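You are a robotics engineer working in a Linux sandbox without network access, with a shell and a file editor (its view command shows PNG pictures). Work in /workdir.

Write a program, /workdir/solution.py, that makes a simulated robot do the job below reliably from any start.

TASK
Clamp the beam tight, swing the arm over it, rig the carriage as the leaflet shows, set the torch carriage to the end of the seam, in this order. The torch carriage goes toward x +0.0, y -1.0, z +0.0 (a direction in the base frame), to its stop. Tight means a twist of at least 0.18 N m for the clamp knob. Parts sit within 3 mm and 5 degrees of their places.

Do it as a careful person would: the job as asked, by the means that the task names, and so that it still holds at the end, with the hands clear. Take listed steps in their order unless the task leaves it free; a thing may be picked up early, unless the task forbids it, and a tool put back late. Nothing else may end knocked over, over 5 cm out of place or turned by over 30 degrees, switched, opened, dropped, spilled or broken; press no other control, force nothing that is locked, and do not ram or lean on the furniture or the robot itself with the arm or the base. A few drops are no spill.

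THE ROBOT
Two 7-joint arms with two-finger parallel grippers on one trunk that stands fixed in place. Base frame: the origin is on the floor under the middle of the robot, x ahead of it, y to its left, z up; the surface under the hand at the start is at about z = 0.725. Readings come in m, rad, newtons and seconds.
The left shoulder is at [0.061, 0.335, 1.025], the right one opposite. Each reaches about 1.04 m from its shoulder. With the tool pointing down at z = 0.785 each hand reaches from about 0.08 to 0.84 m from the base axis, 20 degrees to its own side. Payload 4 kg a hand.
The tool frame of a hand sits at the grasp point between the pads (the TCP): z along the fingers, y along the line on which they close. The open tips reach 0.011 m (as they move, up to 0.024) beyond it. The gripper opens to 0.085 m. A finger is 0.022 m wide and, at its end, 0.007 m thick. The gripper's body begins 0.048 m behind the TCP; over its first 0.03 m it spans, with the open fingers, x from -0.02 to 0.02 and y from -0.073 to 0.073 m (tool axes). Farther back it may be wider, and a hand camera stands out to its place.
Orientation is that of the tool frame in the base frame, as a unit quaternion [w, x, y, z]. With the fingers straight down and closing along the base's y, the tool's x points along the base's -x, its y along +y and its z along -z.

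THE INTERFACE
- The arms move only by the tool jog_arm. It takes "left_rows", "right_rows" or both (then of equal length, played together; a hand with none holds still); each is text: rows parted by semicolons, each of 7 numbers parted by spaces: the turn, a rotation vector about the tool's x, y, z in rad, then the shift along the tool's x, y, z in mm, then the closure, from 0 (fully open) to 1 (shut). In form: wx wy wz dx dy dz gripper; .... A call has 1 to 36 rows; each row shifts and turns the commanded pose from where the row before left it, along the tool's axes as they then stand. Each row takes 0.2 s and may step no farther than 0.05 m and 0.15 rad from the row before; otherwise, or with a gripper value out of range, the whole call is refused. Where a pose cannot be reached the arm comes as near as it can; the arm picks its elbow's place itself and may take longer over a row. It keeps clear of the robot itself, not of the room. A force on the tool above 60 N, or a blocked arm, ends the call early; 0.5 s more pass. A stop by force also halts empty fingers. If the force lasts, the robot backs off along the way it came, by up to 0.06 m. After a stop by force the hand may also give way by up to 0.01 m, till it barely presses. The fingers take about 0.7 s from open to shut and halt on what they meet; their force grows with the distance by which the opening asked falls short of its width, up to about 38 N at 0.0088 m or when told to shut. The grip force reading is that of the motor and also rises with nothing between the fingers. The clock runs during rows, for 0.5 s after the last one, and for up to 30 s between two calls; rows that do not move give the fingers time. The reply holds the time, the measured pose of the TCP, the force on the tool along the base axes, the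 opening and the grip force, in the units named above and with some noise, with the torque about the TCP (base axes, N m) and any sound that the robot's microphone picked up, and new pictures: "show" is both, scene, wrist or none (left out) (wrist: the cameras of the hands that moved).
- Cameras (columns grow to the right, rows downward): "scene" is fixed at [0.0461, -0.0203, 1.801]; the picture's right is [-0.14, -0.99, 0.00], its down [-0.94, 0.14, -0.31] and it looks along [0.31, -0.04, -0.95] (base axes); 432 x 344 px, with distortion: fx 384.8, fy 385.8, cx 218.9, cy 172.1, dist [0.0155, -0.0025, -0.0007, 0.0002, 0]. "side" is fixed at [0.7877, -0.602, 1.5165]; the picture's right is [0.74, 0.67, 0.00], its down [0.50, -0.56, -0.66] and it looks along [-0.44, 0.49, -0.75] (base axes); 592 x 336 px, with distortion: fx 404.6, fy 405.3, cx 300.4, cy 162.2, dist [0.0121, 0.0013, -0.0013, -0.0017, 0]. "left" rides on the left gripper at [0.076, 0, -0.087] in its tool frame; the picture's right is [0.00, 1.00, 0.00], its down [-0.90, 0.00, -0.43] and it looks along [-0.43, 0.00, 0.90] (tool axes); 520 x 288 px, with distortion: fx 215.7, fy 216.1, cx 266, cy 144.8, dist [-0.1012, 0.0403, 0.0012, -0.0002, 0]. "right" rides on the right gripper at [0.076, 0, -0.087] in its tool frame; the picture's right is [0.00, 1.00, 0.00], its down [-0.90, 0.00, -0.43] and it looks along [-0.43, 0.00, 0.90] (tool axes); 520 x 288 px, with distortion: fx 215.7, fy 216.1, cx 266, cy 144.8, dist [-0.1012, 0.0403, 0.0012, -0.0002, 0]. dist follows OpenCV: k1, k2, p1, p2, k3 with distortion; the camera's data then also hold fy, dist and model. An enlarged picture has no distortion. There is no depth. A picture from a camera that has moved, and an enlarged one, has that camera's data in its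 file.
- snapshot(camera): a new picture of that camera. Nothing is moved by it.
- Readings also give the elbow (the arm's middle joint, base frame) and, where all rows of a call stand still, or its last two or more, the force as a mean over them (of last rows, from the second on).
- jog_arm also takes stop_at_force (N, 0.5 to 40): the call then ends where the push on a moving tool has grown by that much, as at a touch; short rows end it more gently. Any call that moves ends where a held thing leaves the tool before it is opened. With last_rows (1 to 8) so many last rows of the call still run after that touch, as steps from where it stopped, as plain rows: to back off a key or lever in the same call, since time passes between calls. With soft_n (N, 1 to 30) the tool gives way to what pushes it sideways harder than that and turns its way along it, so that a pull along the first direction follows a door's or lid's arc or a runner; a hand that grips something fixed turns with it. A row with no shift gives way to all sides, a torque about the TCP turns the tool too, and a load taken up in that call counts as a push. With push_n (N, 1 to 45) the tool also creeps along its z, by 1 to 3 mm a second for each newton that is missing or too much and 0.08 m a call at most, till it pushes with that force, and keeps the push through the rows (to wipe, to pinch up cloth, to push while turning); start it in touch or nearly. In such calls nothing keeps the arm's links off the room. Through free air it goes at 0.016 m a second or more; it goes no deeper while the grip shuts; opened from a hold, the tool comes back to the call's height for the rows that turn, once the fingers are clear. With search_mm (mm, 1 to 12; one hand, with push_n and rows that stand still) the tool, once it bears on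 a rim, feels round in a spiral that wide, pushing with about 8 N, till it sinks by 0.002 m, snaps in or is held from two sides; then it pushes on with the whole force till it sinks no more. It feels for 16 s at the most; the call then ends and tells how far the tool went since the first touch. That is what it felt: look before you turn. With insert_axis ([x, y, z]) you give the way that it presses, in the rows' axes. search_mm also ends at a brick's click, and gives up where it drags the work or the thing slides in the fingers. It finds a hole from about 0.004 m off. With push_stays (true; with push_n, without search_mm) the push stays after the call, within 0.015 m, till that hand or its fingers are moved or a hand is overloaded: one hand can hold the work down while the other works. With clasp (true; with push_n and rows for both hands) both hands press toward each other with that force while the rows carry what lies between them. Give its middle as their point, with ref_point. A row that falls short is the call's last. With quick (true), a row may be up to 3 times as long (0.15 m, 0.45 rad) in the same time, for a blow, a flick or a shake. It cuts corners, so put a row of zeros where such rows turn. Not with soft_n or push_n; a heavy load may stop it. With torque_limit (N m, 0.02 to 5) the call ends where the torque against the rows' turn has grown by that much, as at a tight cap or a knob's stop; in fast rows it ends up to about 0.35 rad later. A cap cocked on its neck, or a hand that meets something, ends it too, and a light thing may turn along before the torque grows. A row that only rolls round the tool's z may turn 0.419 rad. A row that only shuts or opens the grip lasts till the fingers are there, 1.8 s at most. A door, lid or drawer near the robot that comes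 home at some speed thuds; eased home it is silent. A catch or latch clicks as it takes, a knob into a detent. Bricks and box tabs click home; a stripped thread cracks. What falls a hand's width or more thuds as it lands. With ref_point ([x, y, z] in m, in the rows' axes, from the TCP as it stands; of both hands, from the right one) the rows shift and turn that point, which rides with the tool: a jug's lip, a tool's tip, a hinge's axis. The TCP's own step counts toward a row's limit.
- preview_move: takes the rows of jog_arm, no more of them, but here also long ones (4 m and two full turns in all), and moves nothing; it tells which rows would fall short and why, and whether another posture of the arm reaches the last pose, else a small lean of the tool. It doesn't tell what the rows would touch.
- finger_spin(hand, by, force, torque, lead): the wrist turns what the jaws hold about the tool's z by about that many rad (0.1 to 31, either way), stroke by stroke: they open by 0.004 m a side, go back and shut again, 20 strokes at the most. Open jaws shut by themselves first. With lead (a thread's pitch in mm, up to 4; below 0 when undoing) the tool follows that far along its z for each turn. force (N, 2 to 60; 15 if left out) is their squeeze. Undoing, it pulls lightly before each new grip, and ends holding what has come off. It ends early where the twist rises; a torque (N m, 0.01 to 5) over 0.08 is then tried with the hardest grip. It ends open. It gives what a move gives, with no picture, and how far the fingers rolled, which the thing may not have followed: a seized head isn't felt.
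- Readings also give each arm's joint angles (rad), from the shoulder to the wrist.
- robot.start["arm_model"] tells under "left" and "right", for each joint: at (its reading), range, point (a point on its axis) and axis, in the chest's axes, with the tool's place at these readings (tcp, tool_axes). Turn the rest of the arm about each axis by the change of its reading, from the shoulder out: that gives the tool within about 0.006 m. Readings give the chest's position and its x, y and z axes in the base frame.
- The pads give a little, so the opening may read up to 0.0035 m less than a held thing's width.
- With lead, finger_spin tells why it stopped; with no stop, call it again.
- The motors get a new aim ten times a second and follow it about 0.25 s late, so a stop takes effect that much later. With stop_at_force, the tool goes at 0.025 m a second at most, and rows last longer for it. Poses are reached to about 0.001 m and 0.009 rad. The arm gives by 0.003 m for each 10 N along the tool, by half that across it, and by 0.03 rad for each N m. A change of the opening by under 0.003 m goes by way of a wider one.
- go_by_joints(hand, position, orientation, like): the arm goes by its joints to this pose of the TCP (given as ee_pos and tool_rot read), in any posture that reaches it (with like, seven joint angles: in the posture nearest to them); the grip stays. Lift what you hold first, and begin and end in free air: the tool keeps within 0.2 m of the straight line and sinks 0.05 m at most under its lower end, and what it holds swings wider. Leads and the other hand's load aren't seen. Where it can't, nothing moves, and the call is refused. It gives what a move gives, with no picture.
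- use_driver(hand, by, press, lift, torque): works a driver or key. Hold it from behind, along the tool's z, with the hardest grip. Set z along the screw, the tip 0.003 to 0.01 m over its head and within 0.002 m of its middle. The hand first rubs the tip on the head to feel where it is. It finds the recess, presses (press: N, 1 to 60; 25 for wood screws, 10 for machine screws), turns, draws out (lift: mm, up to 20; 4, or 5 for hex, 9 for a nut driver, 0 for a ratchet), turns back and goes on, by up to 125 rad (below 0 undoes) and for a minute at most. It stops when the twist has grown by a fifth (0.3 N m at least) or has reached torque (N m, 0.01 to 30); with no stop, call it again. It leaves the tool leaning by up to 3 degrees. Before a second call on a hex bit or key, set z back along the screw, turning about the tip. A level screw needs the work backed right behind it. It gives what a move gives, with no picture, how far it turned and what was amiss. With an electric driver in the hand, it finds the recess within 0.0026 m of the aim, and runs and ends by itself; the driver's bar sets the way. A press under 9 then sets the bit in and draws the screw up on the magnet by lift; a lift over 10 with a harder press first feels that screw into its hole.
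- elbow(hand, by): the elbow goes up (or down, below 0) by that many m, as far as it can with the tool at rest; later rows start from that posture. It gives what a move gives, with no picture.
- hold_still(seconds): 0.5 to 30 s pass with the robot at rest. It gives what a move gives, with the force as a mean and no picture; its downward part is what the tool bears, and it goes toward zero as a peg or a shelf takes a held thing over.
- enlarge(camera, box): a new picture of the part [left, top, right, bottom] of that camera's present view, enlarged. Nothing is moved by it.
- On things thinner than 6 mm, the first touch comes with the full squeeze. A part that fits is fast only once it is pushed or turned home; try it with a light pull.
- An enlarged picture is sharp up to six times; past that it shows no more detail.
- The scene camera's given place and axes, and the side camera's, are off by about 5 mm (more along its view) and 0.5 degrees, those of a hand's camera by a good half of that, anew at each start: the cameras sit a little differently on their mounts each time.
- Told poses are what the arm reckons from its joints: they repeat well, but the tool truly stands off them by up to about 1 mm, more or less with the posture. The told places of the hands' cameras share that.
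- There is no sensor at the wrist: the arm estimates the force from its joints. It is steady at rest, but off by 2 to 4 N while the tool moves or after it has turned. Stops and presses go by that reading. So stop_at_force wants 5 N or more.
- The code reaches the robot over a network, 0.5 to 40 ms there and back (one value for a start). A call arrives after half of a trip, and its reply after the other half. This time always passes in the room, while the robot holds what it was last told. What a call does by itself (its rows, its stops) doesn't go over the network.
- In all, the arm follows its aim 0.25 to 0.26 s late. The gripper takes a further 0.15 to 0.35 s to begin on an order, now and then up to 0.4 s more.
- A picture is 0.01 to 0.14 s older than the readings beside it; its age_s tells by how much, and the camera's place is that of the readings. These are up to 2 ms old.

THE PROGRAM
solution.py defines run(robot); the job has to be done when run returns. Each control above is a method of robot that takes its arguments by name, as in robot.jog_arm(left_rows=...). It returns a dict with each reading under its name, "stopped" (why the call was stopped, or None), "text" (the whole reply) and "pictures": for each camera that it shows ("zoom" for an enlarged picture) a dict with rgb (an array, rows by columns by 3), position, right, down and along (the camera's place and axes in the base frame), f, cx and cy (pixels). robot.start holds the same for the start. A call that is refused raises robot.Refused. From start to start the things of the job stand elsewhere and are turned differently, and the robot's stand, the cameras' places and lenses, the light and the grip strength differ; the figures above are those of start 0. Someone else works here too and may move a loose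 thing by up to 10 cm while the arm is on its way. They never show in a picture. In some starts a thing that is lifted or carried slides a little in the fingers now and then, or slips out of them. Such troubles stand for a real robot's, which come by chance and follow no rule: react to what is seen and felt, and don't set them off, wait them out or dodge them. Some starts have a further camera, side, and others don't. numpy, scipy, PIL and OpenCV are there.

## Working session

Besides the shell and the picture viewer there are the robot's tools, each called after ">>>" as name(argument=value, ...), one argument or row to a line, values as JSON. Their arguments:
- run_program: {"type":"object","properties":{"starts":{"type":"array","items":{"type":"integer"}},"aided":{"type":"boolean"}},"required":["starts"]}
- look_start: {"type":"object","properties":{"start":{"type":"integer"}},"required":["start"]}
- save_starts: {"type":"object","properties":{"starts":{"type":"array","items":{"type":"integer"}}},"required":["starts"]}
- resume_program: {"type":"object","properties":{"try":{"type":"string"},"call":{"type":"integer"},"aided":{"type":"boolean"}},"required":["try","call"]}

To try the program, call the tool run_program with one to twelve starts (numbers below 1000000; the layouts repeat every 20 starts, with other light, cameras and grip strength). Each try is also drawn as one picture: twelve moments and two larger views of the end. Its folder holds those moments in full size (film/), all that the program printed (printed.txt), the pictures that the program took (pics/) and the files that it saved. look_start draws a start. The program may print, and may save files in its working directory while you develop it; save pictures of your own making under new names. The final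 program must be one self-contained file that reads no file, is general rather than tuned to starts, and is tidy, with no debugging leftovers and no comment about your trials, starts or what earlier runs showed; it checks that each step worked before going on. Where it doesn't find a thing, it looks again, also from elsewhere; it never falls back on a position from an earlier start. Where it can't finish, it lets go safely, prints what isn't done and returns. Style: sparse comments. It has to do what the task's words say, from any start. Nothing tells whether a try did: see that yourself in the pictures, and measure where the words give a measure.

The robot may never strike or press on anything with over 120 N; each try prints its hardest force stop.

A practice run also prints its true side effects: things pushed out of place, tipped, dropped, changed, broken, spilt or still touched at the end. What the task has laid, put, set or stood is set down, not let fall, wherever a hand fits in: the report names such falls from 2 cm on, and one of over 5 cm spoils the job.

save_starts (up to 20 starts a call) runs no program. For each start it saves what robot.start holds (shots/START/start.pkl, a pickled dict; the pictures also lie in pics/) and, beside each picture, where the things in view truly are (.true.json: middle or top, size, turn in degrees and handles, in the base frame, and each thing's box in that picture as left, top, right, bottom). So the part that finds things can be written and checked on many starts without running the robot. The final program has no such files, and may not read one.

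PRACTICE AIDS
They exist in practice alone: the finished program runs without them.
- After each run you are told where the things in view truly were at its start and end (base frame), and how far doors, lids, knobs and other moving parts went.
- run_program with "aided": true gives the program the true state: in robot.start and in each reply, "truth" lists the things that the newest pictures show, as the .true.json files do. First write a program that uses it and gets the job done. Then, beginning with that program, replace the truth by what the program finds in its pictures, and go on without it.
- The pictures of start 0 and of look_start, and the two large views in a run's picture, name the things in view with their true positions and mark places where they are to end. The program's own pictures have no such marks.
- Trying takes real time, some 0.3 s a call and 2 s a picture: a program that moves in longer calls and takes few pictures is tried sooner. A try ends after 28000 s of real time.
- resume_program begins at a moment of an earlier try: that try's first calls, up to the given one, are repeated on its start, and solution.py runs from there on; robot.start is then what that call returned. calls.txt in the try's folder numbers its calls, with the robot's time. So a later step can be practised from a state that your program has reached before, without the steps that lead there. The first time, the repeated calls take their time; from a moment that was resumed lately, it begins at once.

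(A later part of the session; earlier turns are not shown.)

```bash
cd /workdir && cat src/a_model.py src/b_vision.py
```

```text
"""Clamp the beam, swing the arm over it, rig the torch carriage and run it to the end of the seam.

Lengths are in mm. Poses are 4 x 4 matrices in the rig's frame, which lies on the table under the
middle of the rig's plate. Things are found by fitting simple solids to the hand cameras' pictures.
"""
from collections import namedtuple
from functools import lru_cache
from itertools import product

import cv2
import numpy as np
from scipy import ndimage
from scipy.optimize import least_squares
from scipy.spatial.transform import Rotation

X, Y, Z = np.eye(3)
norm = np.linalg.norm


# ---------------------------------------------------------------- geometry

def turn(vector):
    return Rotation.from_rotvec(vector).as_matrix()


def turn_of(matrix):
    return Rotation.from_matrix(matrix).as_rotvec()


def frame(position=(0, 0, 0), axes=np.eye(3)):
    pose = np.eye(4)
    pose[:3, :3], pose[:3, 3] = axes, position
    return pose


def inverse(pose):
    return frame(-pose[:3, 3] @ pose[:3, :3], pose[:3, :3].T)


def shifted(pose, shift):
    return frame(pose[:3, 3] + shift, pose[:3, :3])


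def raised(pose, height):
    return shifted(pose, height * Z)


def turned(vector):
    return frame(axes=turn(vector))


def difference(a, b):
    """The shift and the turn, in the axes of pose a, that lead to pose b."""
    change = inverse(a) @ b
    return change[:3, 3], turn_of(change[:3, :3])


def between(a, b, share):
    shift, twist = difference(a, b)
    return a @ frame(share * shift, turn(share * twist))


def carry(pose, points):
    return np.asarray(points, float) @ pose[:3, :3].T + pose[:3, 3]


def local(pose, points):
    return (np.asarray(points, float) - pose[:3, 3]) @ pose[:3, :3]


def unit(vectors):
    return vectors / (norm(vectors, axis=-1, keepdims=True) + 1e-12)


def angle(a, b):
    return np.arctan2(norm(np.cross(a, b)), np.dot(a, b))


def swing(a, b):
    """The shortest turn, as a vector, that takes direction a to direction b."""
    return unit(np.cross(a, b)) * angle(a, b)


def spread(low, high, spacing):
    return np.linspace(low, high, int(np.ceil((high - low) / spacing)) + 1)


def grid(*axes):
    return np.stack(np.meshgrid(*axes, indexing='ij'), -1)


# ---------------------------------------------------------------- models

TABLE, RED, ORANGE, YELLOW, BLACK, STEEL, PALE, WOOD, BLUE, OTHER = (1 << k for k in range(10))
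ANY = 2 * OTHER - 1

# Ranges of brightness, red against green and green against blue, with the table as neutral.
COLOURS = [
    (TABLE, (0.55, 1.33), (-0.04, 0.016), (-0.04, 0.02)),
    (RED, (0.1, 1.1), (0.22, 0.8), (-0.1, 0.2)),
    (ORANGE, (0.5, 1.6), (0.17, 0.33), (0.22, 1)),
    (YELLOW, (0.4, 1.7), (0.08, 0.165), (0.28, 1)),
    (YELLOW, (1.1, 1.7), (0.05, 0.1), (0.15, 0.5)),
    (BLACK, (0, 0.38), (-0.1, 0.25), (-0.15, 0.35)),
    (BLACK, (0.38, 0.66), (-0.012, 0.045), (-0.04, 0.04)),
    (BLACK, (0.66, 0.8), (0.008, 0.042), (-0.025, 0.02)),
    (STEEL, (0.33, 1.25), (0.045, 0.1), (0, 0.06)),
    (STEEL, (0.68, 1.25), (0.028, 0.045), (-0.005, 0.03)),
    (PALE, (0.8, 3), (0.022, 0.062), (0.008, 0.05)),
    (PALE, (1.35, 3), (-0.03, 0.08), (-0.05, 0.06)),
    (WOOD, (0.4, 1.2), (0.095, 0.19), (0.1, 0.26)),
    (BLUE, (0.3, 1.6), (-1, -0.08), (-1, -0.1)),
]

Solid = namedtuple('Solid', 'middle half round colour hollow')


def box(x0, x1, y0, y1, z0, z1, colour=ANY):
    low, high = np.array([x0, y0, z0], float), np.array([x1, y1, z1], float)
    return Solid((low + high) / 2, abs(high - low) / 2, False, colour, False)


def rod(width, z0, z1, colour=ANY, at=(0, 0)):
    x, y, r = *at, width / 2
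    return box(x - r, x + r, y - r, y + r, z0, z1, colour)._replace(round=True)


def bore(*args, **kwargs):
    return rod(*args, **kwargs)._replace(hollow=True)


def circle(radius, spacing):
    steps = spread(0, 2 * np.pi, min(spacing / radius, 0.4))[:-1]
    return np.c_[np.cos(steps), np.sin(steps), 0 * steps]


class Shape:
    """Boxes and upright rods in a frame of their own. Bores only add the edges of their rims."""

    def __init__(self, *solids, spacing=2.5):
        self.solids, self.spacing = solids, spacing
        full = [s for s in solids if not s.hollow]
        self.middle = np.array([s.middle for s in full])
        self.half = np.array([s.half for s in full])
        self.round = np.array([s.round for s in full])
        self.colour, self.is_round = solids[0].colour, solids[0].round
        self.low, self.high = (self.middle - self.half).min(0), (self.middle + self.half).max(0)

    @lru_cache(None)
    def skin(self, spacing):
        """Points on the surface, and the colour of each."""
        points, colours = [], []
        for s in self.solids:
            if s.hollow:
                continue
            p = grid(*(spread(-h, h, spacing) for h in s.half)).reshape(-1, 3)
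            p = p[(abs(p) > s.half - 1e-6).any(1)]
            if s.round:
                p[:, :2] = unit(p[:, :2]) * abs(p[:, :2]).max(1, keepdims=True)
            points.append(p + s.middle)
            colours += [s.colour] * len(p)
        return np.vstack(points), np.array(colours)

    def core(self, scale):
        """Points a little under the surface, where the shape has its main colour."""
        points, colours = self.skin(4)
        points = points[colours == self.colour]
        return points + (1 - scale) * (points.mean(0) - points)

    def distance(self, points):
        q = abs(points[:, None] - self.middle)
        q[:, self.round, 0] = np.hypot(q[:, self.round, 0], q[:, self.round, 1])
        q -= self.half
        q[:, self.round, 1] = -1e3
        return (norm(np.maximum(q, 0), axis=2) + np.minimum(q.max(2), 0)).min(1)

    def hides(self, points, eye, grow, beyond):
        """Which points have the shape, made larger by grow, between them and the eye."""
        start, way = points[:, None] - self.middle, unit(eye - points)[:, None] + 1e-9
        half = np.maximum(self.half + grow, 0)
        ends = np.stack([(-half - start) / way, (half - start) / way])
        enter, leave = ends.min(0), ends.max(0)
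        a, b = (way[..., :2] ** 2).sum(2), (way * start)[:, self.round, :2].sum(2)
        c = (start[:, self.round, :2] ** 2).sum(2) - half[self.round, 0] ** 2
        root = np.sqrt(np.maximum(b * b - a * c, 0))
        enter[:, self.round, :2] = ((-b - root) / a)[..., None]
        leave[:, self.round, :2] = ((-b + root) / a)[..., None]
        enter, leave = enter.max(2), leave.min(2)
        return ((leave > np.maximum(enter, beyond)) & (leave < norm(eye - points, axis=1)[:, None])).any(1)

    def outline(self, eye):
        """Edge points that face the eye, with their tangents, inward directions and colours."""
        rows = []

        def add(s, points, tangent, inward):
            parts = np.broadcast_arrays(points + s.middle, tangent, inward)
            rows.append(np.c_[(*parts, np.full(len(points), s.colour))])

        def along(s, k):
            steps = spread(-s.half[k], s.half[k], min(self.spacing, max(2.5, s.half[k] / 4)))
            return np.outer((steps[1:] + steps[:-1]) / 2, np.eye(3)[k])

        for s in self.solids:
            if s.round:
                rim = circle(s.half[0], self.spacing)
                side = unit(np.cross(Z, eye - s.middle))
                sine = min(1, s.half[0] / (norm((eye - s.middle)[:2]) + 1e-9))
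                for sign in (-1, 1):
                    inward = rim if s.hollow else -rim - sign * Z
                    add(s, rim * s.half[0] + sign * s.half[2] * Z, np.cross(Z, rim), inward)
                    if sine < 1 and not s.hollow:
                        out = sign * side * np.sqrt(1 - sine ** 2) + np.cross(side, Z) * sine
                        add(s, out * s.half[0] + along(s, 2), Z, -out)
            else:
                for k, a, b in product(range(3), (-1, 1), (-1, 1)):
                    out = np.roll([0, a, b], k)
                    add(s, out * s.half + along(s, k), np.eye(3)[k], -out)
        rows = np.vstack(rows)
        rows = rows[~self.hides(rows[:, :3], eye, -0.15, 0)]
        return rows[:, :3], rows[:, 3:6], rows[:, 6:9], rows[:, 9].astype(int)


class Body:
    def __init__(self, shape, pose=None):
        self.shape, self.pose = shape, pose

    @property
    def position(self):
        return self.pose[:3, 3]


def gaps(points, bodies, limit):
    """The distance from each point to the nearest body, up to limit."""
    nearest = np.full(len(points), float(limit))
    for body in bodies:
        p = local(body.pose, points)
        near = ((p > body.shape.low - limit) & (p < body.shape.high + limit)).all(1)
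        if near.any():
            nearest[near] = np.minimum(nearest[near], body.shape.distance(p[near]))
    return nearest


def both_ends(*solids):
    return [s._replace(middle=s.middle * [1, sign, 1]) for s in solids for sign in (-1, 1)]


BEAM_X, RAIL_X, STUD_X, STUD_Y = -49, 61, -80, 160
SPINDLE_Y, PIVOT_Y, SOCKET_Y, ARM_LENGTH, TRAVEL = 170, 110, 67, 110, 220
SCREWS = [(x, y, 14.1) for x in (-99, 26) for y in (-210, 210)]
TACKS = [(x, 0, 12.5) for x in (-129.6, -43.2, 43.2, 129.6)]

SCREW = Shape(rod(9, -0.2, 0), bore(4.3, -0.2, 0), spacing=1)
PLATE = Shape(box(-114, 106, -225, 225, 0, 12, ORANGE), spacing=10)
SADDLE = [box(-61.5, -36.5, 140, 182, 12, 22), box(-61.5, -36.5, 182, 187, 12, 38),
          box(-68, -62.5, 144, 176, 12, 38), box(-35.5, -30, 144, 176, 12, 38)]
HEEL = [box(-110, -98, 144.5, 175.5, 12, 47), box(-110, -98, 144.5, 148.5, 47, 54),
        box(-110, -98, 171.5, 175.5, 47, 54)]
RAIL = [box(51, 71, -215, 215, 12, 28), box(49, 73, 205, 213, 12, 52), box(49, 73, -183, -175, 12, 52)]
RIG = Shape(*PLATE.solids, *RAIL, *both_ends(*SADDLE, *HEEL, rod(8, 12, 71, at=(STUD_X, STUD_Y))))
CARRIAGE = Shape(box(27, 95, 45, 205, 22, 52, BLUE), rod(10, 52, 97, at=(RAIL_X, SPINDLE_Y)),
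                 rod(22, 52, 125, at=(RAIL_X, PIVOT_Y)), rod(32, 125, 147, BLUE, at=(RAIL_X, PIVOT_Y)),
                 rod(10, 147, 151, at=(RAIL_X, PIVOT_Y)), bore(11, 37, 52, at=(RAIL_X, SOCKET_Y)))
SWING_ARM = Shape(box(-8, 8, -94, -15, 128, 144, BLUE), rod(33, 129, 145, PALE, at=(0, -ARM_LENGTH)),
                  bore(21, 129, 145, PALE, at=(0, -ARM_LENGTH)))
BLOCK = Shape(box(-60, 60, -35, 35, -93, 0, WOOD), spacing=5)
LEAFLET = Shape(box(0, 325, -210, 210, -4, 0, PALE), spacing=12)
LEAFLET_SLOPE = np.radians(55)
TABLE_TOP = Shape(box(-3000, 3000, -3000, 3000, -500, 0))

# A part's frame lies in the middle of what the fingers hold. They close along its y; z is up.
BEAM = Shape(box(-180, 180, -12.5, 12.5, -12.5, 12.5, STEEL),
             *(bore(6.5, 12.4, z, STEEL, at=(x, y)) for x, y, z in TACKS), spacing=8)
STRAP = Shape(box(-36, 36, -11, 11, -6, 6, RED), bore(10, -6, 6, RED))
KNOB = Shape(rod(28, -4, 8, BLACK), rod(17, -8.5, -4), bore(9.6, -8.5, 8.5, BLACK))
DISC = Shape(rod(40, -4.5, 4.5, PALE), rod(39, -5, 5, PALE), bore(11.4, -5, 5, PALE))
SPOOL = Shape(rod(57.6, 10.5, 13, BLACK), rod(54, -10.5, 10.5), rod(57.6, -13, -10.5, BLACK),
              bore(12, -13, 13, BLACK))
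CAP = Shape(rod(24, -7.6, 6, RED), rod(20, 7.8, 8, RED), rod(22.5, -8, -7.8, RED), bore(10.6, -8, 2, RED))
HANDLE = Shape(rod(24, -25, 22, YELLOW), rod(18, 24.8, 25, YELLOW), rod(10, -40, -25))
TORCH = Shape(rod(27, -20, 17, BLACK), rod(22, 19.8, 20, BLACK), rod(10, 20, 27.5), rod(20, -80, -20),
              rod(18, -108, -80))


# ---------------------------------------------------------------- vision

def camera_pose(picture):
    axes = np.c_[picture['right'], picture['down'], picture['along']]
    return frame(1000 * np.array(picture['position']), turn(turn_of(axes)))


class View:
    """An undistorted picture and its pose. Riders are bodies whose poses are in the camera's frame."""

    def __init__(self, picture, riders):
        self.rgb = cv2.GaussianBlur(picture['rgb'].astype(np.float32), (0, 0), 0.9)
        self.f, self.centre = picture['f'], np.array([picture['cx'], picture['cy']])
        self.told = self.pose = camera_pose(picture)
        self.riders = riders

    def balance(self, table_colour):
        self.image = self.rgb / np.float32(table_colour) + 1e-3
        r, g, b = self.image.transpose(2, 0, 1)
        traits = cv2.merge([g, (r - g) / (r + g), (g - b) / (g + b)])
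        self.classes = np.full(g.shape, OTHER, np.uint16)
        for colour, *ranges in COLOURS:
            self.classes[cv2.inRange(traits, *np.array(ranges, float).T) > 0] |= colour

    @property
    def eye(self):
        return self.pose[:3, 3]

    def project(self, points):
        p = local(self.pose, points)
        return p[..., :2] / np.maximum(p[..., 2:], 1) * self.f + self.centre

    def frames(self, pixels):
        return ((pixels > 2) & (pixels < np.array(self.rgb.shape[1::-1]) - 3)).all(-1)

    def sees(self, points, bodies):
        seen = self.frames(self.project(points))
        for body in (*(Body(r.shape, self.pose @ r.pose) for r in self.riders), *bodies):
            if seen.any():
                seen[seen] = ~body.shape.hides(local(body.pose, points[seen]), local(body.pose, self.eye), 1, 4)
        return seen

    def at(self, layer, pixels):
        index = np.clip(np.rint(pixels).astype(int), 0, np.array(layer.shape[1::-1]) - 1)
        return layer[index[..., 1], index[..., 0]]

    def shows(self, colour, points):
        return self.at(self.classes, self.project(points)) & colour > 0


def edge_matches(view, shape, pose, bodies, reach):
    """For each visible edge point: how it moves with the pose, and the picture's edges near it."""
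    points, tangents, inward, colours = shape.outline(local(pose, view.eye))
    points = carry(pose, points)
    seen = view.sees(points, bodies)
    if not seen.any():
        return None
    points, colours = points[seen], colours[seen]
    tangents, inward = tangents[seen] @ pose[:3, :3].T, inward[seen] @ pose[:3, :3].T
    across = unit(np.cross(tangents, points - view.eye))
    across *= np.where((across * inward).sum(1, keepdims=True) < 0, -1, 1)
    pixels = view.project(points)
    per_mm = view.project(points + across) - pixels
    pixel = 1 / norm(per_mm, axis=1, keepdims=True)
    step = np.maximum(reach / 12, 0.5 * pixel)
    offsets = np.arange(-15, 16) * step
    line = (pixels[:, None] + offsets[..., None] * per_mm[:, None]).astype(np.float32)
    profile = cv2.remap(view.image, line, None, cv2.INTER_LINEAR, borderMode=cv2.BORDER_REPLICATE)
    change = profile[:, 4:] + profile[:, 3:-1] - profile[:, 1:-3] - profile[:, :-4]
    slope = norm(2 * change - change.mean(2, keepdims=True), axis=2)
    before, peak, after = slope[:, :-2], slope[:, 1:-1], slope[:, 2:]
    crest = (peak > before) & (peak >= after)
    offsets = offsets[:, 3:-3] + step * crest * (after - before) / (2 * abs(2 * peak - before - after) + 1e-9)
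    faint = 0.06 + 0.14 * profile[:, 3:-3].mean(2)
    within = pixels[:, None] + (offsets + np.maximum(1.2, 2.5 * pixel))[..., None] * per_mm[:, None]
    coloured = view.at(view.classes, within) & colours[:, None] > 0
    weights = crest * peak ** 2 / (peak ** 2 + faint ** 2) * np.where(coloured, 1, 0.4)
    return np.c_[across, np.cross(points - pose[:3, 3], across)], offsets, weights, pixel


def fit(shape, pose, views, freedom, bodies=(), reaches=(8, 3)):
    """Move a pose onto the pictures' edges. Freedom holds the expected shifts and turns as columns.

    Returns the pose and the share of the outline that the pictures bear out.
    """
    freedom = np.diag(freedom) if np.ndim(freedom) == 1 else freedom
    moved, support = np.zeros(freedom.shape[1]), 0
    for reach in reaches:
        matches = [m for m in (edge_matches(v, shape, pose, bodies, reach) for v in views) if m]
        if sum(len(m[0]) for m in matches) < 10:
            return pose, 0
        motion, offsets, weights, pixel = map(np.vstack, zip(*matches))
        motion, change = motion @ freedom, np.zeros_like(moved)
        sharp = np.maximum(0.3, 0.6 * pixel)
        for blur in np.geomspace(reach / 2, reach / 8, 8):
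            blur = np.maximum(blur, sharp)
            pull = weights * np.exp(-0.5 * ((offsets - (motion @ change)[:, None]) / blur) ** 2)
            pull /= (pull.sum(1, keepdims=True) + 0.2) * (3 * blur) ** 2
            normal = (motion.T * pull.sum(1)) @ motion + np.eye(len(moved))
            change = np.linalg.solve(normal, motion.T @ (pull * offsets).sum(1) - moved)
        miss = (offsets - (motion @ change)[:, None]) / (2 * sharp)
        support = (weights * np.exp(-0.5 * miss ** 2)).max(1).mean()
        moved += change
        change = freedom @ change
        pose = frame(pose[:3, 3] + change[:3], turn(change[3:]) @ pose[:3, :3])
    return pose, support


SLIDING = (10, 10, 0, 0, 0, 0)
FLAT = (10, 10, 0, 0, 0, 0.2)
UPRIGHT = (10, 10, 10, 0, 0, 0.2)
FREE = (10, 10, 10, 0.4, 0.4, 0.4)


def share_showing(colour, points, views, bodies):
    hits = np.concatenate([view.shows(colour, points)[view.sees(points, bodies)] for view in views])
    return hits.mean() if len(hits) else 0


def colour_share(shape, pose, views, bodies):
    return share_showing(shape.colour, carry(pose, shape.core(0.85)), views, bodies)


def best_fit(shape, guesses, views, freedom, bodies, reaches=(8, 3)):
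    """The best pose that the guesses lead to, and how well edges and colour match there."""
    best = None, 0
    for guess in guesses:
        pose, support = fit(shape, guess, views, freedom, bodies, reaches)
        if support <= best[1] or (gaps(carry(pose, shape.core(0.7)), bodies, 1) < -1).mean() > 0.3:
            continue
        if freedom is not FREE or gaps(carry(pose, shape.skin(4)[0]), bodies, 7).min() < 6:
            best = max(best, (pose, support * colour_share(shape, pose, views, bodies) ** 0.5), key=lambda b: b[1])
    return best


def fit_resting(shape, guesses, views, bodies):
    """As best_fit, but the shape is taken to lie square unless the pictures speak against it."""
    pose, quality = best_fit(shape, guesses, views, FREE, bodies, (8, 3, 2))
    square = guesses[0] if pose is None else pose
    k = abs(square[2, :3]).argmax()
    up = Z - square[2, 2] * square[:3, 2] if shape.is_round and k < 2 else square[2, k] * square[:3, k]
    square = frame(square[:3, 3], turn(swing(up, Z)) @ square[:3, :3])
    bottom = carry(square, shape.skin(4)[0])[:, 2].min()
    levels = [level for level in (0, PLATE.high[2]) if abs(level - bottom) < 4]
    square = raised(square, levels[0] - bottom) if levels else square
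    found = best_fit(shape, [square], views, FLAT if levels else UPRIGHT, bodies, (5, 3, 2))
    return found if found[1] > 0.85 * quality else (pose, quality)


def patches(colour, views, cells, bodies, least=1):
    """Connected sets of grid cells that show a colour in the views that see them, largest first."""
    points = cells.reshape(-1, 3)
    hits = np.array([v.shows(colour, points) & v.frames(v.project(points)) for v in views])
    index = np.flatnonzero(hits.sum(0) >= least)
    index = index[gaps(points[index], bodies, 2) > 1]
    seen = np.array([v.sees(points[index], bodies) for v in views])
    votes = (hits[:, index] & seen).sum(0)
    mask = np.zeros(len(points), bool)
    mask[index] = (votes >= least) & (votes >= (0.5 if least == 1 else 0.75) * seen.sum(0))
    labels = ndimage.label(mask.reshape(cells.shape[:-1]))[0].ravel()[mask]
    sizes = np.bincount(labels)
    return [points[mask][labels == k] for k in np.argsort(-sizes)[:40] if sizes[k] >= 8]


def main_axes(points):
    """The directions in which points spread, as rows, from the least to the most."""
    return np.linalg.eigh(np.cov(points.T))[1].T


def find_standing(shape, views, bodies, middle=(0, 0), span=(450, 750)):
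    """Look for a shape that stands upright on the table."""
    size, height = 2 * shape.half[0], -shape.low[2]
    area = size[0] * size[1] * (np.pi / 4 if shape.is_round else 1)
    cells = grid(*(spread(m - s, m + s, 3) for m, s in zip(middle, span)), [height + shape.high[2]])
    guesses = []
    for patch in patches(shape.colour, views, cells, bodies):
        around = patch.mean(0) * [1, 1, 0] + circle(1, 0.2) * (size[1] + 10)
        if 0.35 < 9 * len(patch) / area < 2.5 and share_showing(TABLE, around, views, bodies) > 0.2:
            x = main_axes(patch)[2]
            pose = frame((*patch.mean(0)[:2], height), turn(np.arctan2(x[1], x[0]) * Z))
            extent = local(pose, patch)
            ends = np.c_[extent.min(0) + size / 2, extent.max(0) - size / 2]
            places = [[*e, e.mean()] if np.ptp(e) > 10 else [e.mean()] for e in ends[:2]]
            guesses += [pose @ frame((*place, 0)) for place in product(*places)]
    return best_fit(shape, guesses, views, FLAT, bodies, (min(12, size[0] / 4), 5, 3))


def find_fallen(shape, views, bodies, middle):
    """Look for a shape in any attitude, in views from several sides."""
    size = shape.high - shape.low
    span = 150 + size.max() / 4
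    cells = grid(*(spread(m - span, m + span, 4) for m in middle[:2]), spread(3, 175, 4))
    guesses = []
    for patch in patches(shape.colour, views, cells, bodies, 2)[:6]:
        thin, _, long = main_axes(patch)
        if shape.is_round:
            attitudes = [turn(swing(Z, z + 1e-6)) for z in (Z, -Z, thin, -thin, long, -long, *circle(1, 1)[::2])]
        else:
            y = unit(np.cross(Z, long + 1e-6))
            attitudes = [np.c_[x, y, np.cross(x, y)] @ turn(k * np.pi / 6 * X)
                         for x in (long, np.cross(y, Z)) for k in range(-2, 4)]
        guesses += [frame(patch.mean(0), axes) for axes in attitudes]
    return best_fit(shape, guesses, views, FREE, bodies, (14, 8, 5, 3))


def face_seam(pose, views):
    """The beam's pose, rolled so that z is on the face with the bright tack welds, or else on one not seen."""
    def tacks_show(rolled):
        contrasts = []
        for view, tack in product(views, TACKS):
            points = carry(rolled, np.outer([0, -9, 9], X) + tack)
            if unit(view.eye - points[0]) @ rolled[:3, 2] > 0.25 and view.sees(points, []).all():
                spot, *beside = view.at(view.rgb, view.project(points))[:, 1]
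                contrasts.append(spot / (max(beside) + 1) - 1)
        return np.mean(contrasts) if contrasts else 0.25

    return max((pose @ turned(k * np.pi / 2 * X) for k in range(4)), key=tacks_show)


def find_plate(views):
    for view in views:
        view.balance(np.full(3, np.median(view.rgb[..., 1])))
        r, g, b = view.rgb.transpose(2, 0, 1)
        view.classes[(r > 1.2 * g) & (g > 1.6 * b) & (g > 50)] |= ORANGE
    for patch in patches(ORANGE, views, grid(spread(100, 1000, 6), spread(-700, 700, 6), [12]), []):
        middle, size, degrees = cv2.minAreaRect(np.float32(patch[:, :2]))
        if 140 < min(size) < 260 and 380 < max(size) < 500:
            yaw = np.radians((degrees + (90 if size[0] < size[1] else 0)) % 180 - 90)
            pose = frame((*middle, 0), turn(yaw * Z))
            return best_fit(PLATE, [pose, pose @ frame(30 * X)], views, FLAT, [], (30, 12, 4))[0]
    return None


def find_leaflet(views, bodies):
    slope = turned(-LEAFLET_SLOPE * Y)

    def border(inset):
        foot = [(inset, y, 0) for y in spread(-200, 200, 20)]
        return carry(slope, foot + [(x, side * (210 - inset), 0) for x in spread(10, 130, 15) for side in (-1, 1)])

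    def pale(points):
        return sum(v.shows(PALE, points) & v.frames(v.project(points)) for v in views).sum(-1)

    feet = grid(spread(110, 400, 10), spread(-300, 300, 12), [0]).reshape(-1, 1, 3)
    guesses = []
    for yaw in spread(-0.25, 0.25, 0.05):
        axes = turn(yaw * Z)
        votes = pale(feet + border(10) @ axes.T) - pale(feet + border(-12) @ axes.T)
        guesses.append((votes.max(), frame(feet[votes.argmax(), 0], axes) @ slope))
    return best_fit(LEAFLET, [max(guesses, key=lambda g: g[0])[1]], views, FLAT, bodies, (20, 8))


def table_colour(views):
    beside = np.r_[spread(-450, -250, 10), spread(250, 450, 10)]
    points = grid(spread(-120, 120, 10), beside, [0]).reshape(-1, 3)
    return np.median(np.vstack([v.at(v.rgb, v.project(points[v.sees(points, [])])) for v in views]), 0)


def calibrate(views, base, bodies):
    """From the screws in the plate: the camera's true seat, and the pose of the robot's base."""
    def unpack(v):
        return frame(v[:3], turn(v[3:6] / 1000)), frame(v[6:9], turn(v[9] / 1000 * Z)) @ base

    def residuals(v):
        mount, pose = unpack(v)
        strays = v[10:].reshape(-1, 3)
        out = [v[:10] / [3, 3, 5, 4, 4, 4, 20, 20, 2, 50], v[10:] / 0.4]
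        for k, screw, ray in sightings:
            p = local(shifted(pose @ views[k].told @ mount, strays[k]), screw)
            out.append((p[:2] / p[2] - ray) * views[k].f / 0.25)
        return np.concatenate(out)

    values = np.zeros(10 + 3 * len(views))
    for starts in (grid((-6, 0, 6), (-6, 0, 6), [0]).reshape(-1, 3), np.zeros((1, 3))):
        mount, pose = unpack(values)
        sightings = []
        for (k, view), screw in product(enumerate(views), SCREWS):
            view.pose = pose @ view.told @ mount
            if view.sees(screw + 6 * circle(6, 6), bodies).all():
                tries = [fit(SCREW, frame(screw + s), [view], SLIDING, reaches=(5, 2)) for s in starts]
                found, support = max(tries, key=lambda t: t[1])
                if support > 0.6:
                    p = local(view.pose, found[:3, 3])
                    sightings.append((k, screw, p[:2] / p[2]))
        if len({k for k, _, _ in sightings}) < 4 or len({screw for _, screw, _ in sightings}) < 3:
            return None
        values = least_squares(residuals, values, loss='soft_l1').x
    return unpack(values)
```

```bash
cd /workdir && cat src/c_arm.py src/d_plan.py
```

```text
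# ---------------------------------------------------------------- arms

TABLE_HEIGHT, OPEN = 725, 85.2
UPPER_ARM, FOREARM, WRIST = 420.8, 314.3, 309.5
NEAREST, FARTHEST = 275, 720

PALM = Shape(box(-20, 20, -73, 73, -78, -48), box(-32, 32, -73, 73, -100, -78), rod(100, -340, -100),
             box(-55, -30, -17, 17, -128, -82), box(30, 100, -17, 17, -125, -80), box(0, 78, -47, 47, -190, -135))


class Trouble(Exception):
    """A step did not go as planned."""


def tip(opening):
    """How far the fingertips reach beyond the TCP."""
    return np.sqrt(57.15 ** 2 - (opening / 2 - 4.9) ** 2) - 32.5


@lru_cache(None)
def fingers(opening):
    t, y = tip(opening), opening / 2
    return Shape(*both_ends(box(-11, 11, y, y + 7, t - 38, t), box(-13.5, 13.5, y + 6, y + 15, t - 28, t - 7),
                            box(-20, 20, y + 7, y + 33, t - 50, t - 28)))


def facing(yaw, pitch=0):
    """Tool axes that point down. At yaw 0 the camera is on the side toward the robot."""
    return turn(yaw * Z) @ turn((np.pi + pitch) * Y)


def yaw_of(poses):
    return np.arctan2(-poses[..., 0, 1] - poses[..., 1, 0], poses[..., 1, 1] - poses[..., 0, 0])


def agree(a, b):
    return (norm(difference(a, b), axis=1) < [5, 0.04]).all()


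def nearest_angle(value, to):
    return to + (value - to + np.pi) % (2 * np.pi) - np.pi


def free_height(pose, points, bodies, margin):
    """How low the pose can come from above, its own height at the least, with a margin round it."""
    height = max(pose[2, 3], 360)
    points = carry(pose, points) - (pose[2, 3] + 6) * Z
    while height > pose[2, 3]:
        room = gaps(points + height * Z, bodies, margin + 45).min() - margin
        if room < 1:
            return height
        height -= room + 4
    return pose[2, 3]


class Link:
    """The robot, its newest readings and the sounds it has heard."""

    def __init__(self, robot):
        self.robot, self.last, self.sounds = robot, robot.start, []

    def act(self, control, **arguments):
        try:
            self.last = getattr(self.robot, control)(**arguments)
        except self.robot.Refused as refusal:
            raise Trouble(str(refusal)) from refusal
        if self.last.get('heard'):
            self.sounds.append(str(self.last['heard']))
        return self.last['stopped'] or ''

    def clicked(self):
        return any('snap' in sound or 'click' in sound for sound in self.sounds)


class Arm:
    def __init__(self, link, side):
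        self.link, self.side, self.sign = link, side, 1 if side == 'left' else -1
        start = link.robot.start
        self.lens = start['pictures'][side]
        self.camera = inverse(self.reading) @ camera_pose(self.lens)
        self.base, self.mount, self.offset = frame(-TABLE_HEIGHT * Z), frame(), np.zeros(3)
        first, second = np.array(start['arm_model'][side]['point'][:2])
        self.shoulder = 1000 * (np.r_[first[:2], second[2]] @ np.array(start['chest axes']) + start['chest position'])
        self.command, self.opening, self.held = self.reading, OPEN, None
        self.table_colour, self.stations, self.missed = None, [], []

    def read(self, name):
        return np.array(self.link.last[f'{self.side}_{name}'])

    @property
    def reading(self):
        return frame(1000 * self.read('ee_pos'), Rotation.from_quat(np.roll(self.read('tool_rot'), -1)).as_matrix())

    @property
    def pose(self):
        return self.base @ shifted(self.reading, self.offset)

    @property
    def aim(self):
        return self.base @ shifted(self.command, self.offset)

    @property
    def width(self):
        return 1000 * float(self.read('grip_width'))

    @property
    def points(self):
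        """Points on the hand and on what it holds, in the tool's frame."""
        points = [PALM.skin(14)[0], fingers(round(max(self.width, self.opening))).skin(7)[0]]
        return np.vstack(points + ([carry(self.held.pose, self.held.shape.skin(5)[0])] if self.held else []))

    def wrist_from_shoulder(self, poses):
        return poses[..., :3, 3] - WRIST * poses[..., :3, 2] - carry(self.base, self.shoulder)

    def strain(self, poses):
        """How awkward tool poses are for this arm; infinite where they are out of reach."""
        x, y, z = self.wrist_from_shoulder(poses).T
        span, azimuth = np.sqrt(x * x + y * y + z * z), np.arctan2(y, x)
        fold = (span ** 2 + FOREARM ** 2 - UPPER_ARM ** 2) / (2 * span * FOREARM)
        slope = np.arcsin(z / span) - np.arccos(np.clip(fold, -1, 1))
        forearm = np.c_[np.cos(slope) * np.cos(azimuth), np.cos(slope) * np.sin(azimuth), np.sin(slope)]
        roll = nearest_angle(yaw_of(poses) - azimuth - np.pi, 0)
        lean = np.arccos(np.clip(-poses[:, 2, 2], -1, 1))
        across = -self.sign * local(self.base, poses[:, :3, 3])[:, 1]
        cost = (5 * lean + 0.5 * (roll / 2.2) ** 6 + np.maximum(across, 0) / 200
                + np.maximum(0, np.maximum(350 - span, span - 650)) / 40)
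        for pose in self.missed:
            apart = poses - pose
            cost += 20 * ((norm(apart[:, :3, 3], axis=1) < 130) & (norm(apart[:, :3, :3], axis=(1, 2)) < 0.3))
        able = ((span > NEAREST + 5) & (span < FARTHEST - 5) & ((forearm * poses[:, :3, 2]).sum(1) > -0.35)
                & (lean < 1.02) & (across < 320) & (-self.sign * y < 600) & ((x > 70) | (self.sign * y > 150)))
        return np.where(able, cost, np.inf)

    def within_reach(self, pose, spare=0):
        """The pose, shifted on the level till the wrist can be there."""
        wrist = self.wrist_from_shoulder(pose)
        limits = np.sqrt(np.maximum(np.square([NEAREST + spare, FARTHEST - spare]) - wrist[2] ** 2, 240 ** 2))
        level = wrist * [1, 1, 0]
        return shifted(pose, unit(level) * np.clip(norm(level), *limits) - level)

    def path(self, poses, step, turn_step):
        """The commanded pose, then poses at most a step apart that lead through the given ones."""
        path = [self.aim]
        for last, pose in zip([self.aim, *poses], poses):
            count = int(max(norm(difference(last, pose), axis=1) / [step, turn_step])) + 1
            path += [between(last, pose, (k + 1) / count) for k in range(count)]
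        return path

    def rows(self, path):
        rows = [(*twist, *shift, 1 - self.opening / OPEN) for shift, twist in map(difference, path, path[1:])]
        return {f'{self.side}_rows': ';'.join(' '.join(f'{value:.5f}' for value in row) for row in rows)}

    def track(self, path):
        """Keep count of the commanded pose: where on the path the tool got, less a share of its miss."""
        here = self.pose
        poses = [between(a, b, k / 16) for a, b in zip(path, path[1:]) for k in range(16)] + path[-1:]
        aim = min(poses, key=lambda pose: norm((pose - here)[:3, 3]))
        aim = between(aim, here, 0.35) if agree(aim, here) else here
        self.command = shifted(inverse(self.base) @ aim, -self.offset)

    def call(self, control, **arguments):
        """A control that leaves the commanded pose wherever the tool ends."""
        stop = self.link.act(control, **arguments)
        self.command = self.reading
        return stop

    def move(self, poses, step=None, **options):
        """Go through the poses. Returns whether a touch ended the move."""
        path = self.path(poses, step or (18 if self.held else 42), 0.1 if self.held else 0.145)
        for leg in (path[k:k + 37] for k in range(0, len(path) - 1, 36)):
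            stop = self.call('jog_arm', **self.rows(leg), **options)
            if stop and 'as much as was asked' not in stop:
                raise Trouble(stop)
            self.track(leg if stop else leg[-1:])
            if stop:
                return True
        return False

    def settle(self, pose):
        for _ in range(4):
            self.move(2 * [pose], 4)
            if norm((self.pose - pose)[:2, 3]) < 0.35:
                return

    def grip(self, opening):
        self.opening = min(opening, OPEN)
        self.move([self.aim])

    def feel(self, shift, force=7, step=2.5):
        """Move by the shift, or till a touch. Returns whether something was touched."""
        return self.move([shifted(self.aim, shift)], step, stop_at_force=force)

    def sink(self, floor):
        """Go straight down till the hand or its load bears on something, or the TCP is at the floor."""
        for _ in range(4):
            height = self.pose[2, 3]
            if not self.feel((floor - height) * Z) or height - self.pose[2, 3] < 0.8 or self.pose[2, 3] < floor + 7:
                return

    def route(self, goal, bodies, extra_turns):
        """Poses that lead over all bodies to the goal, rising and sinking only once."""
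        start = self.aim
        forearm = carry(self.reading, -WRIST * Z) - 1000 * self.read('elbow') + 0.1 * self.wrist_from_shoulder(start)
        wrist = self.wrist_from_shoulder(goal)
        roll = np.pi - self.sign * self.read('joint angles')[6]
        yaws = (nearest_angle(yaw_of(start), np.arctan2(forearm[1], forearm[0]) + roll),
                nearest_angle(yaw_of(goal), np.arctan2(wrist[1], wrist[0]) + np.pi) + 2 * np.pi * extra_turns)
        a, b = (np.r_[pose[:3, 3], swing(-Z, pose[:3, 2]), yaw] for pose, yaw in zip((start, goal), yaws))
        if self.held:
            a[2] = b[2] = min(a[2], b[2])
        count = int(max(norm((b - a)[:3]) / 35, norm((b - a)[3:]) / 0.14)) + 2
        way = [frame(v[:3], turn(v[3:6]) @ facing(v[6])) for v in np.linspace(a, b, count)[1:-1]]
        poses = [start, *map(self.within_reach, way), goal]
        heights = [free_height(pose, self.points, bodies, 10 if self.held else 22) for pose in poses]
        heights = np.minimum(np.maximum.accumulate(heights), np.maximum.accumulate(heights[::-1])[::-1])
        return [raised(pose, h - pose[2, 3]) for pose, h in zip(poses, ndimage.maximum_filter1d(heights, 3))] + [goal]

    def can_follow(self, route):
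        picks = np.unique(np.linspace(0, len(route) - 1, 36).astype(int))
        return 'every row is in reach' in self.link.robot.preview_move(**self.rows([self.aim] + [route[k] for k in picks]))

    def travel(self, goal, bodies):
        self.missed.append(goal)
        for _ in range(3):
            route = next(filter(self.can_follow, (self.route(goal, bodies, k) for k in (0, -1, 1))), None)
            if route is None:
                self.change_posture(goal)
                continue
            self.move(route[:-1])
            self.move([route[-2]] + 3 * [goal], 18)
            if agree(self.pose, goal):
                self.missed.pop()
                return
        raise Trouble(f'the {self.side} arm does not get where it should')

    def change_posture(self, goal):
        here, there = (self.within_reach(raised(p, max(0, 340 - p[2, 3])), 30) for p in (self.aim, goal))
        self.move([here])
        there = inverse(self.base) @ there
        self.call('go_by_joints', hand=self.side, position=(there[:3, 3] / 1000).tolist(),
                  orientation=np.roll(Rotation.from_matrix(there[:3, :3]).as_quat(), 1).tolist())

    def vantage(self, point, axes, distance, slant=0.25):
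        """A tool pose whose camera has the point ahead of the fingers."""
        return frame(point - axes @ (self.camera[:3, 3] + distance * unit(Z - slant * X)), axes)

    def look(self, point=None, size=0):
        """A view of all that the fingers leave free, or a close one of a point, if it is in sight."""
        lens = self.lens
        f, centre, full = lens['f'], np.array([lens['cx'], lens['cy']]), np.array(lens['rgb'].shape[1::-1])
        corners = [centre[0] - 0.77 * f, 0, centre[0] + 0.77 * f, 0.85 * f]
        if point is not None:
            p = local(self.pose @ self.camera @ self.mount, point)
            ray = p[:2] / max(p[2], 1)
            pixel = centre + f * ray * (1 + lens['dist'][0] * (ray @ ray) + lens['dist'][1] * (ray @ ray) ** 2)
            if ((pixel > 0) & (pixel < full)).all():
                half = np.clip(f * size / 2 / p[2], 24, 100)
                corners = [*np.maximum(pixel - half, 0), *np.minimum(pixel + half, full)]
        picture = self.link.robot.enlarge(camera=self.side, box=[int(c) for c in corners])['pictures']['zoom']
        view = View(picture, [Body(fingers(round(self.width)), inverse(self.camera @ self.mount))])
        self.stations.append((self.reading, view.told))
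        return self.adjust(view)

    def adjust(self, view):
        view.pose = self.base @ view.told @ self.mount
        if self.table_colour is not None:
            view.balance(self.table_colour)
        return view

    def relate_readings(self):
        """Find the camera's told place on the hand, and the offset between its readings and the TCP's."""
        matrix = np.vstack([np.c_[hand[:3, :3], np.eye(3)] for hand, _ in self.stations])
        apart = np.concatenate([(eye - hand)[:3, 3] for hand, eye in self.stations])
        place, self.offset = np.linalg.lstsq(matrix, apart, rcond=None)[0].reshape(2, 3)
        axes = Rotation.from_matrix([hand[:3, :3].T @ eye[:3, :3] for hand, eye in self.stations]).mean()
        self.camera = frame(place, axes.as_matrix())


# ---------------------------------------------------------------- grasps

FINGER_ROOM, BACK_OFF = 14, 60

# The grasp is the tool's pose in the part's frame; start and goal are the part's poses.
Plan = namedtuple('Plan', 'cost arm grasp width start goal')


class Part(Body):
    """A loose part. It meets its seat at rise above it, and may rest at slack till it is driven home."""

    def __init__(self, name, shape, mount, seat, rise, slack=0, clicks=False, flips=False):
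        super().__init__(shape)
        self.name, self.mount, self.seat = name, mount, seat
        self.rise, self.slack, self.clicks = rise, slack, clicks
        self.known = self.fitted = self.clicked = False
        spins = np.linspace(0, 2 * np.pi, 24 if shape.is_round else 2, endpoint=False)
        self.symmetries = np.array([turned(a * Z) @ turned(np.pi * k * X) for a in spins for k in range(1 + flips)])
        self.size = (shape.high - shape.low).max()

    @property
    def goal(self):
        return self.mount.pose @ self.seat

    def ends(self, pose):
        axis = Z if self.shape.is_round else X
        return carry(pose, [self.shape.low * axis, self.shape.high * axis])

    def sits(self, slack):
        for pose in self.pose @ self.symmetries:
            off = self.ends(pose) - self.ends(self.goal)
            if pose[2, 2] > 0.98 and abs(off - np.outer(np.clip(off[:, 2], 0, slack), Z)).max() < 3:
                return True
        return False


@lru_cache(None)
def grasps(shape, rolls=(0,)):
    """Costs, grasps and widths, cheapest first. The cost grows as the pads cover less of the part."""
    found = []
    for roll in rolls:
        half_width, rolled = shape.high[2 if roll else 1], turned(roll * X)
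        flank = np.outer(spread(-25, 25, 0.5), Z) + (half_width - 2.2) * Y
        flank, end = flank[shape.distance(carry(rolled, flank)) < 0.01], tip(2 * half_width)
        for pitch, aside, depth in product(range(-24, 24), (0, -6, 6), spread(-4, 11, 1.5)):
            grasp = frame(axes=facing(0, pitch * np.pi / 24)) @ frame((aside, 0, depth - end))
            x, _, z = local(grasp, flank).T
            bite = np.clip(np.minimum(11 - abs(x), end - z) / 4, 0, 1).sum() / 2
            if bite > 2.5:
                found.append((24 / bite + abs(aside) / 8, rolled @ grasp, round(2 * half_width)))
    return sorted(found, key=lambda g: g[0])


def crowding(pose, width, bodies, from_above):
    """A cost for how near the hand comes to bodies on its way in and out; infinite if it meets one."""
    def room(shape, spacing, shifts, limit):
        points = carry(pose, shape.skin(spacing)[0])
        return gaps(np.vstack([points + shift for shift in shifts]), bodies, limit).min()

    spread_fingers, back = fingers(width + FINGER_ROOM), -pose[:3, 2]
    if room(fingers(width), 5, [0], 2) < 1.4 or room(spread_fingers, 5, [0], 2) < 1.4 or room(PALM, 14, [0], 5) < 4:
        return np.inf
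    way = [5 * back, 30 * back] + [BACK_OFF * back + height * Z for height in (0, 40, 80)]
    if from_above and back[2] < 0.999:
        way += [height * Z for height in (20, 60, 100)]
    near, far = room(spread_fingers, 5, way, 7), room(PALM, 14, way, 22)
    return (7 - near) / 3 + (22 - far) / 12 if near > 2 and far > 4 else np.inf


def tips_clear(poses, width):
    corners = grid((-11, 11), (-width / 2 - 7, width / 2 + 7), [tip(width)], [1]).reshape(-1, 4)
    return (poses[:, 2] @ corners.T).min(1) > 1.9


def easiest(poses, strain, width, bodies, limit, from_above=False):
    """The cost and the index of the best of the tool poses, if one costs less than the limit."""
    strain, index = np.where(tips_clear(poses, width), strain, np.inf), None
    for k in np.argsort(strain):
        if strain[k] >= limit:
            break
        cost = strain[k] + crowding(poses[k], width, bodies, from_above)
        if cost < limit:
            limit, index = cost, k
    return limit, index


def plan_carry(arms, part, goals, bodies, rolls=(0,)):
    """The easiest way for one hand to take the part where it lies and bring it to one of the goals."""
    best, limit = None, np.inf
    starts, goals = part.pose @ part.symmetries, np.array(goals)
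    for (cost, grasp, width), arm in product(grasps(part.shape, rolls), arms):
        taking, putting = arm.strain(starts @ grasp), 1.5 * arm.strain(goals @ grasp)
        if cost + taking.min() + putting.min() >= limit:
            continue
        take, start = easiest(starts @ grasp, taking, width, bodies, limit - cost - putting.min())
        if start is None or part.shape.distance(carry(grasp, PALM.skin(14)[0])).min() < 8:
            continue
        putting += 0.1 * abs(nearest_angle(yaw_of(goals @ grasp) - yaw_of(starts[start] @ grasp), 0))
        put, goal = easiest(goals @ grasp, putting, width, bodies, limit - cost - take, True)
        if goal is not None:
            best = Plan(cost + take + put, arm, grasp, width, starts[start], goals[goal])
            limit = best.cost - 0.15
    return best


def plan_hold(arms, part, bodies, shift=(0, 0, 0), along_axis=False):
    """The easiest way to hold a fitted part, and to go on holding it over a shift."""
    best, limit = None, np.inf
    starts = part.pose @ part.symmetries
    for (cost, grasp, width), arm in product(grasps(part.shape), arms):
        if along_axis and norm(grasp[:2, 2:]) > 1e-6:
            continue
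        poses = starts @ grasp
        strain = arm.strain(poses) + arm.strain(frame(shift) @ poses)
        hold, k = easiest(poses, strain, width, bodies, limit - cost)
        if k is not None:
            best = Plan(cost + hold, arm, grasp, width, starts[k], shifted(starts[k], shift))
            limit = best.cost - 0.15
    return best
```

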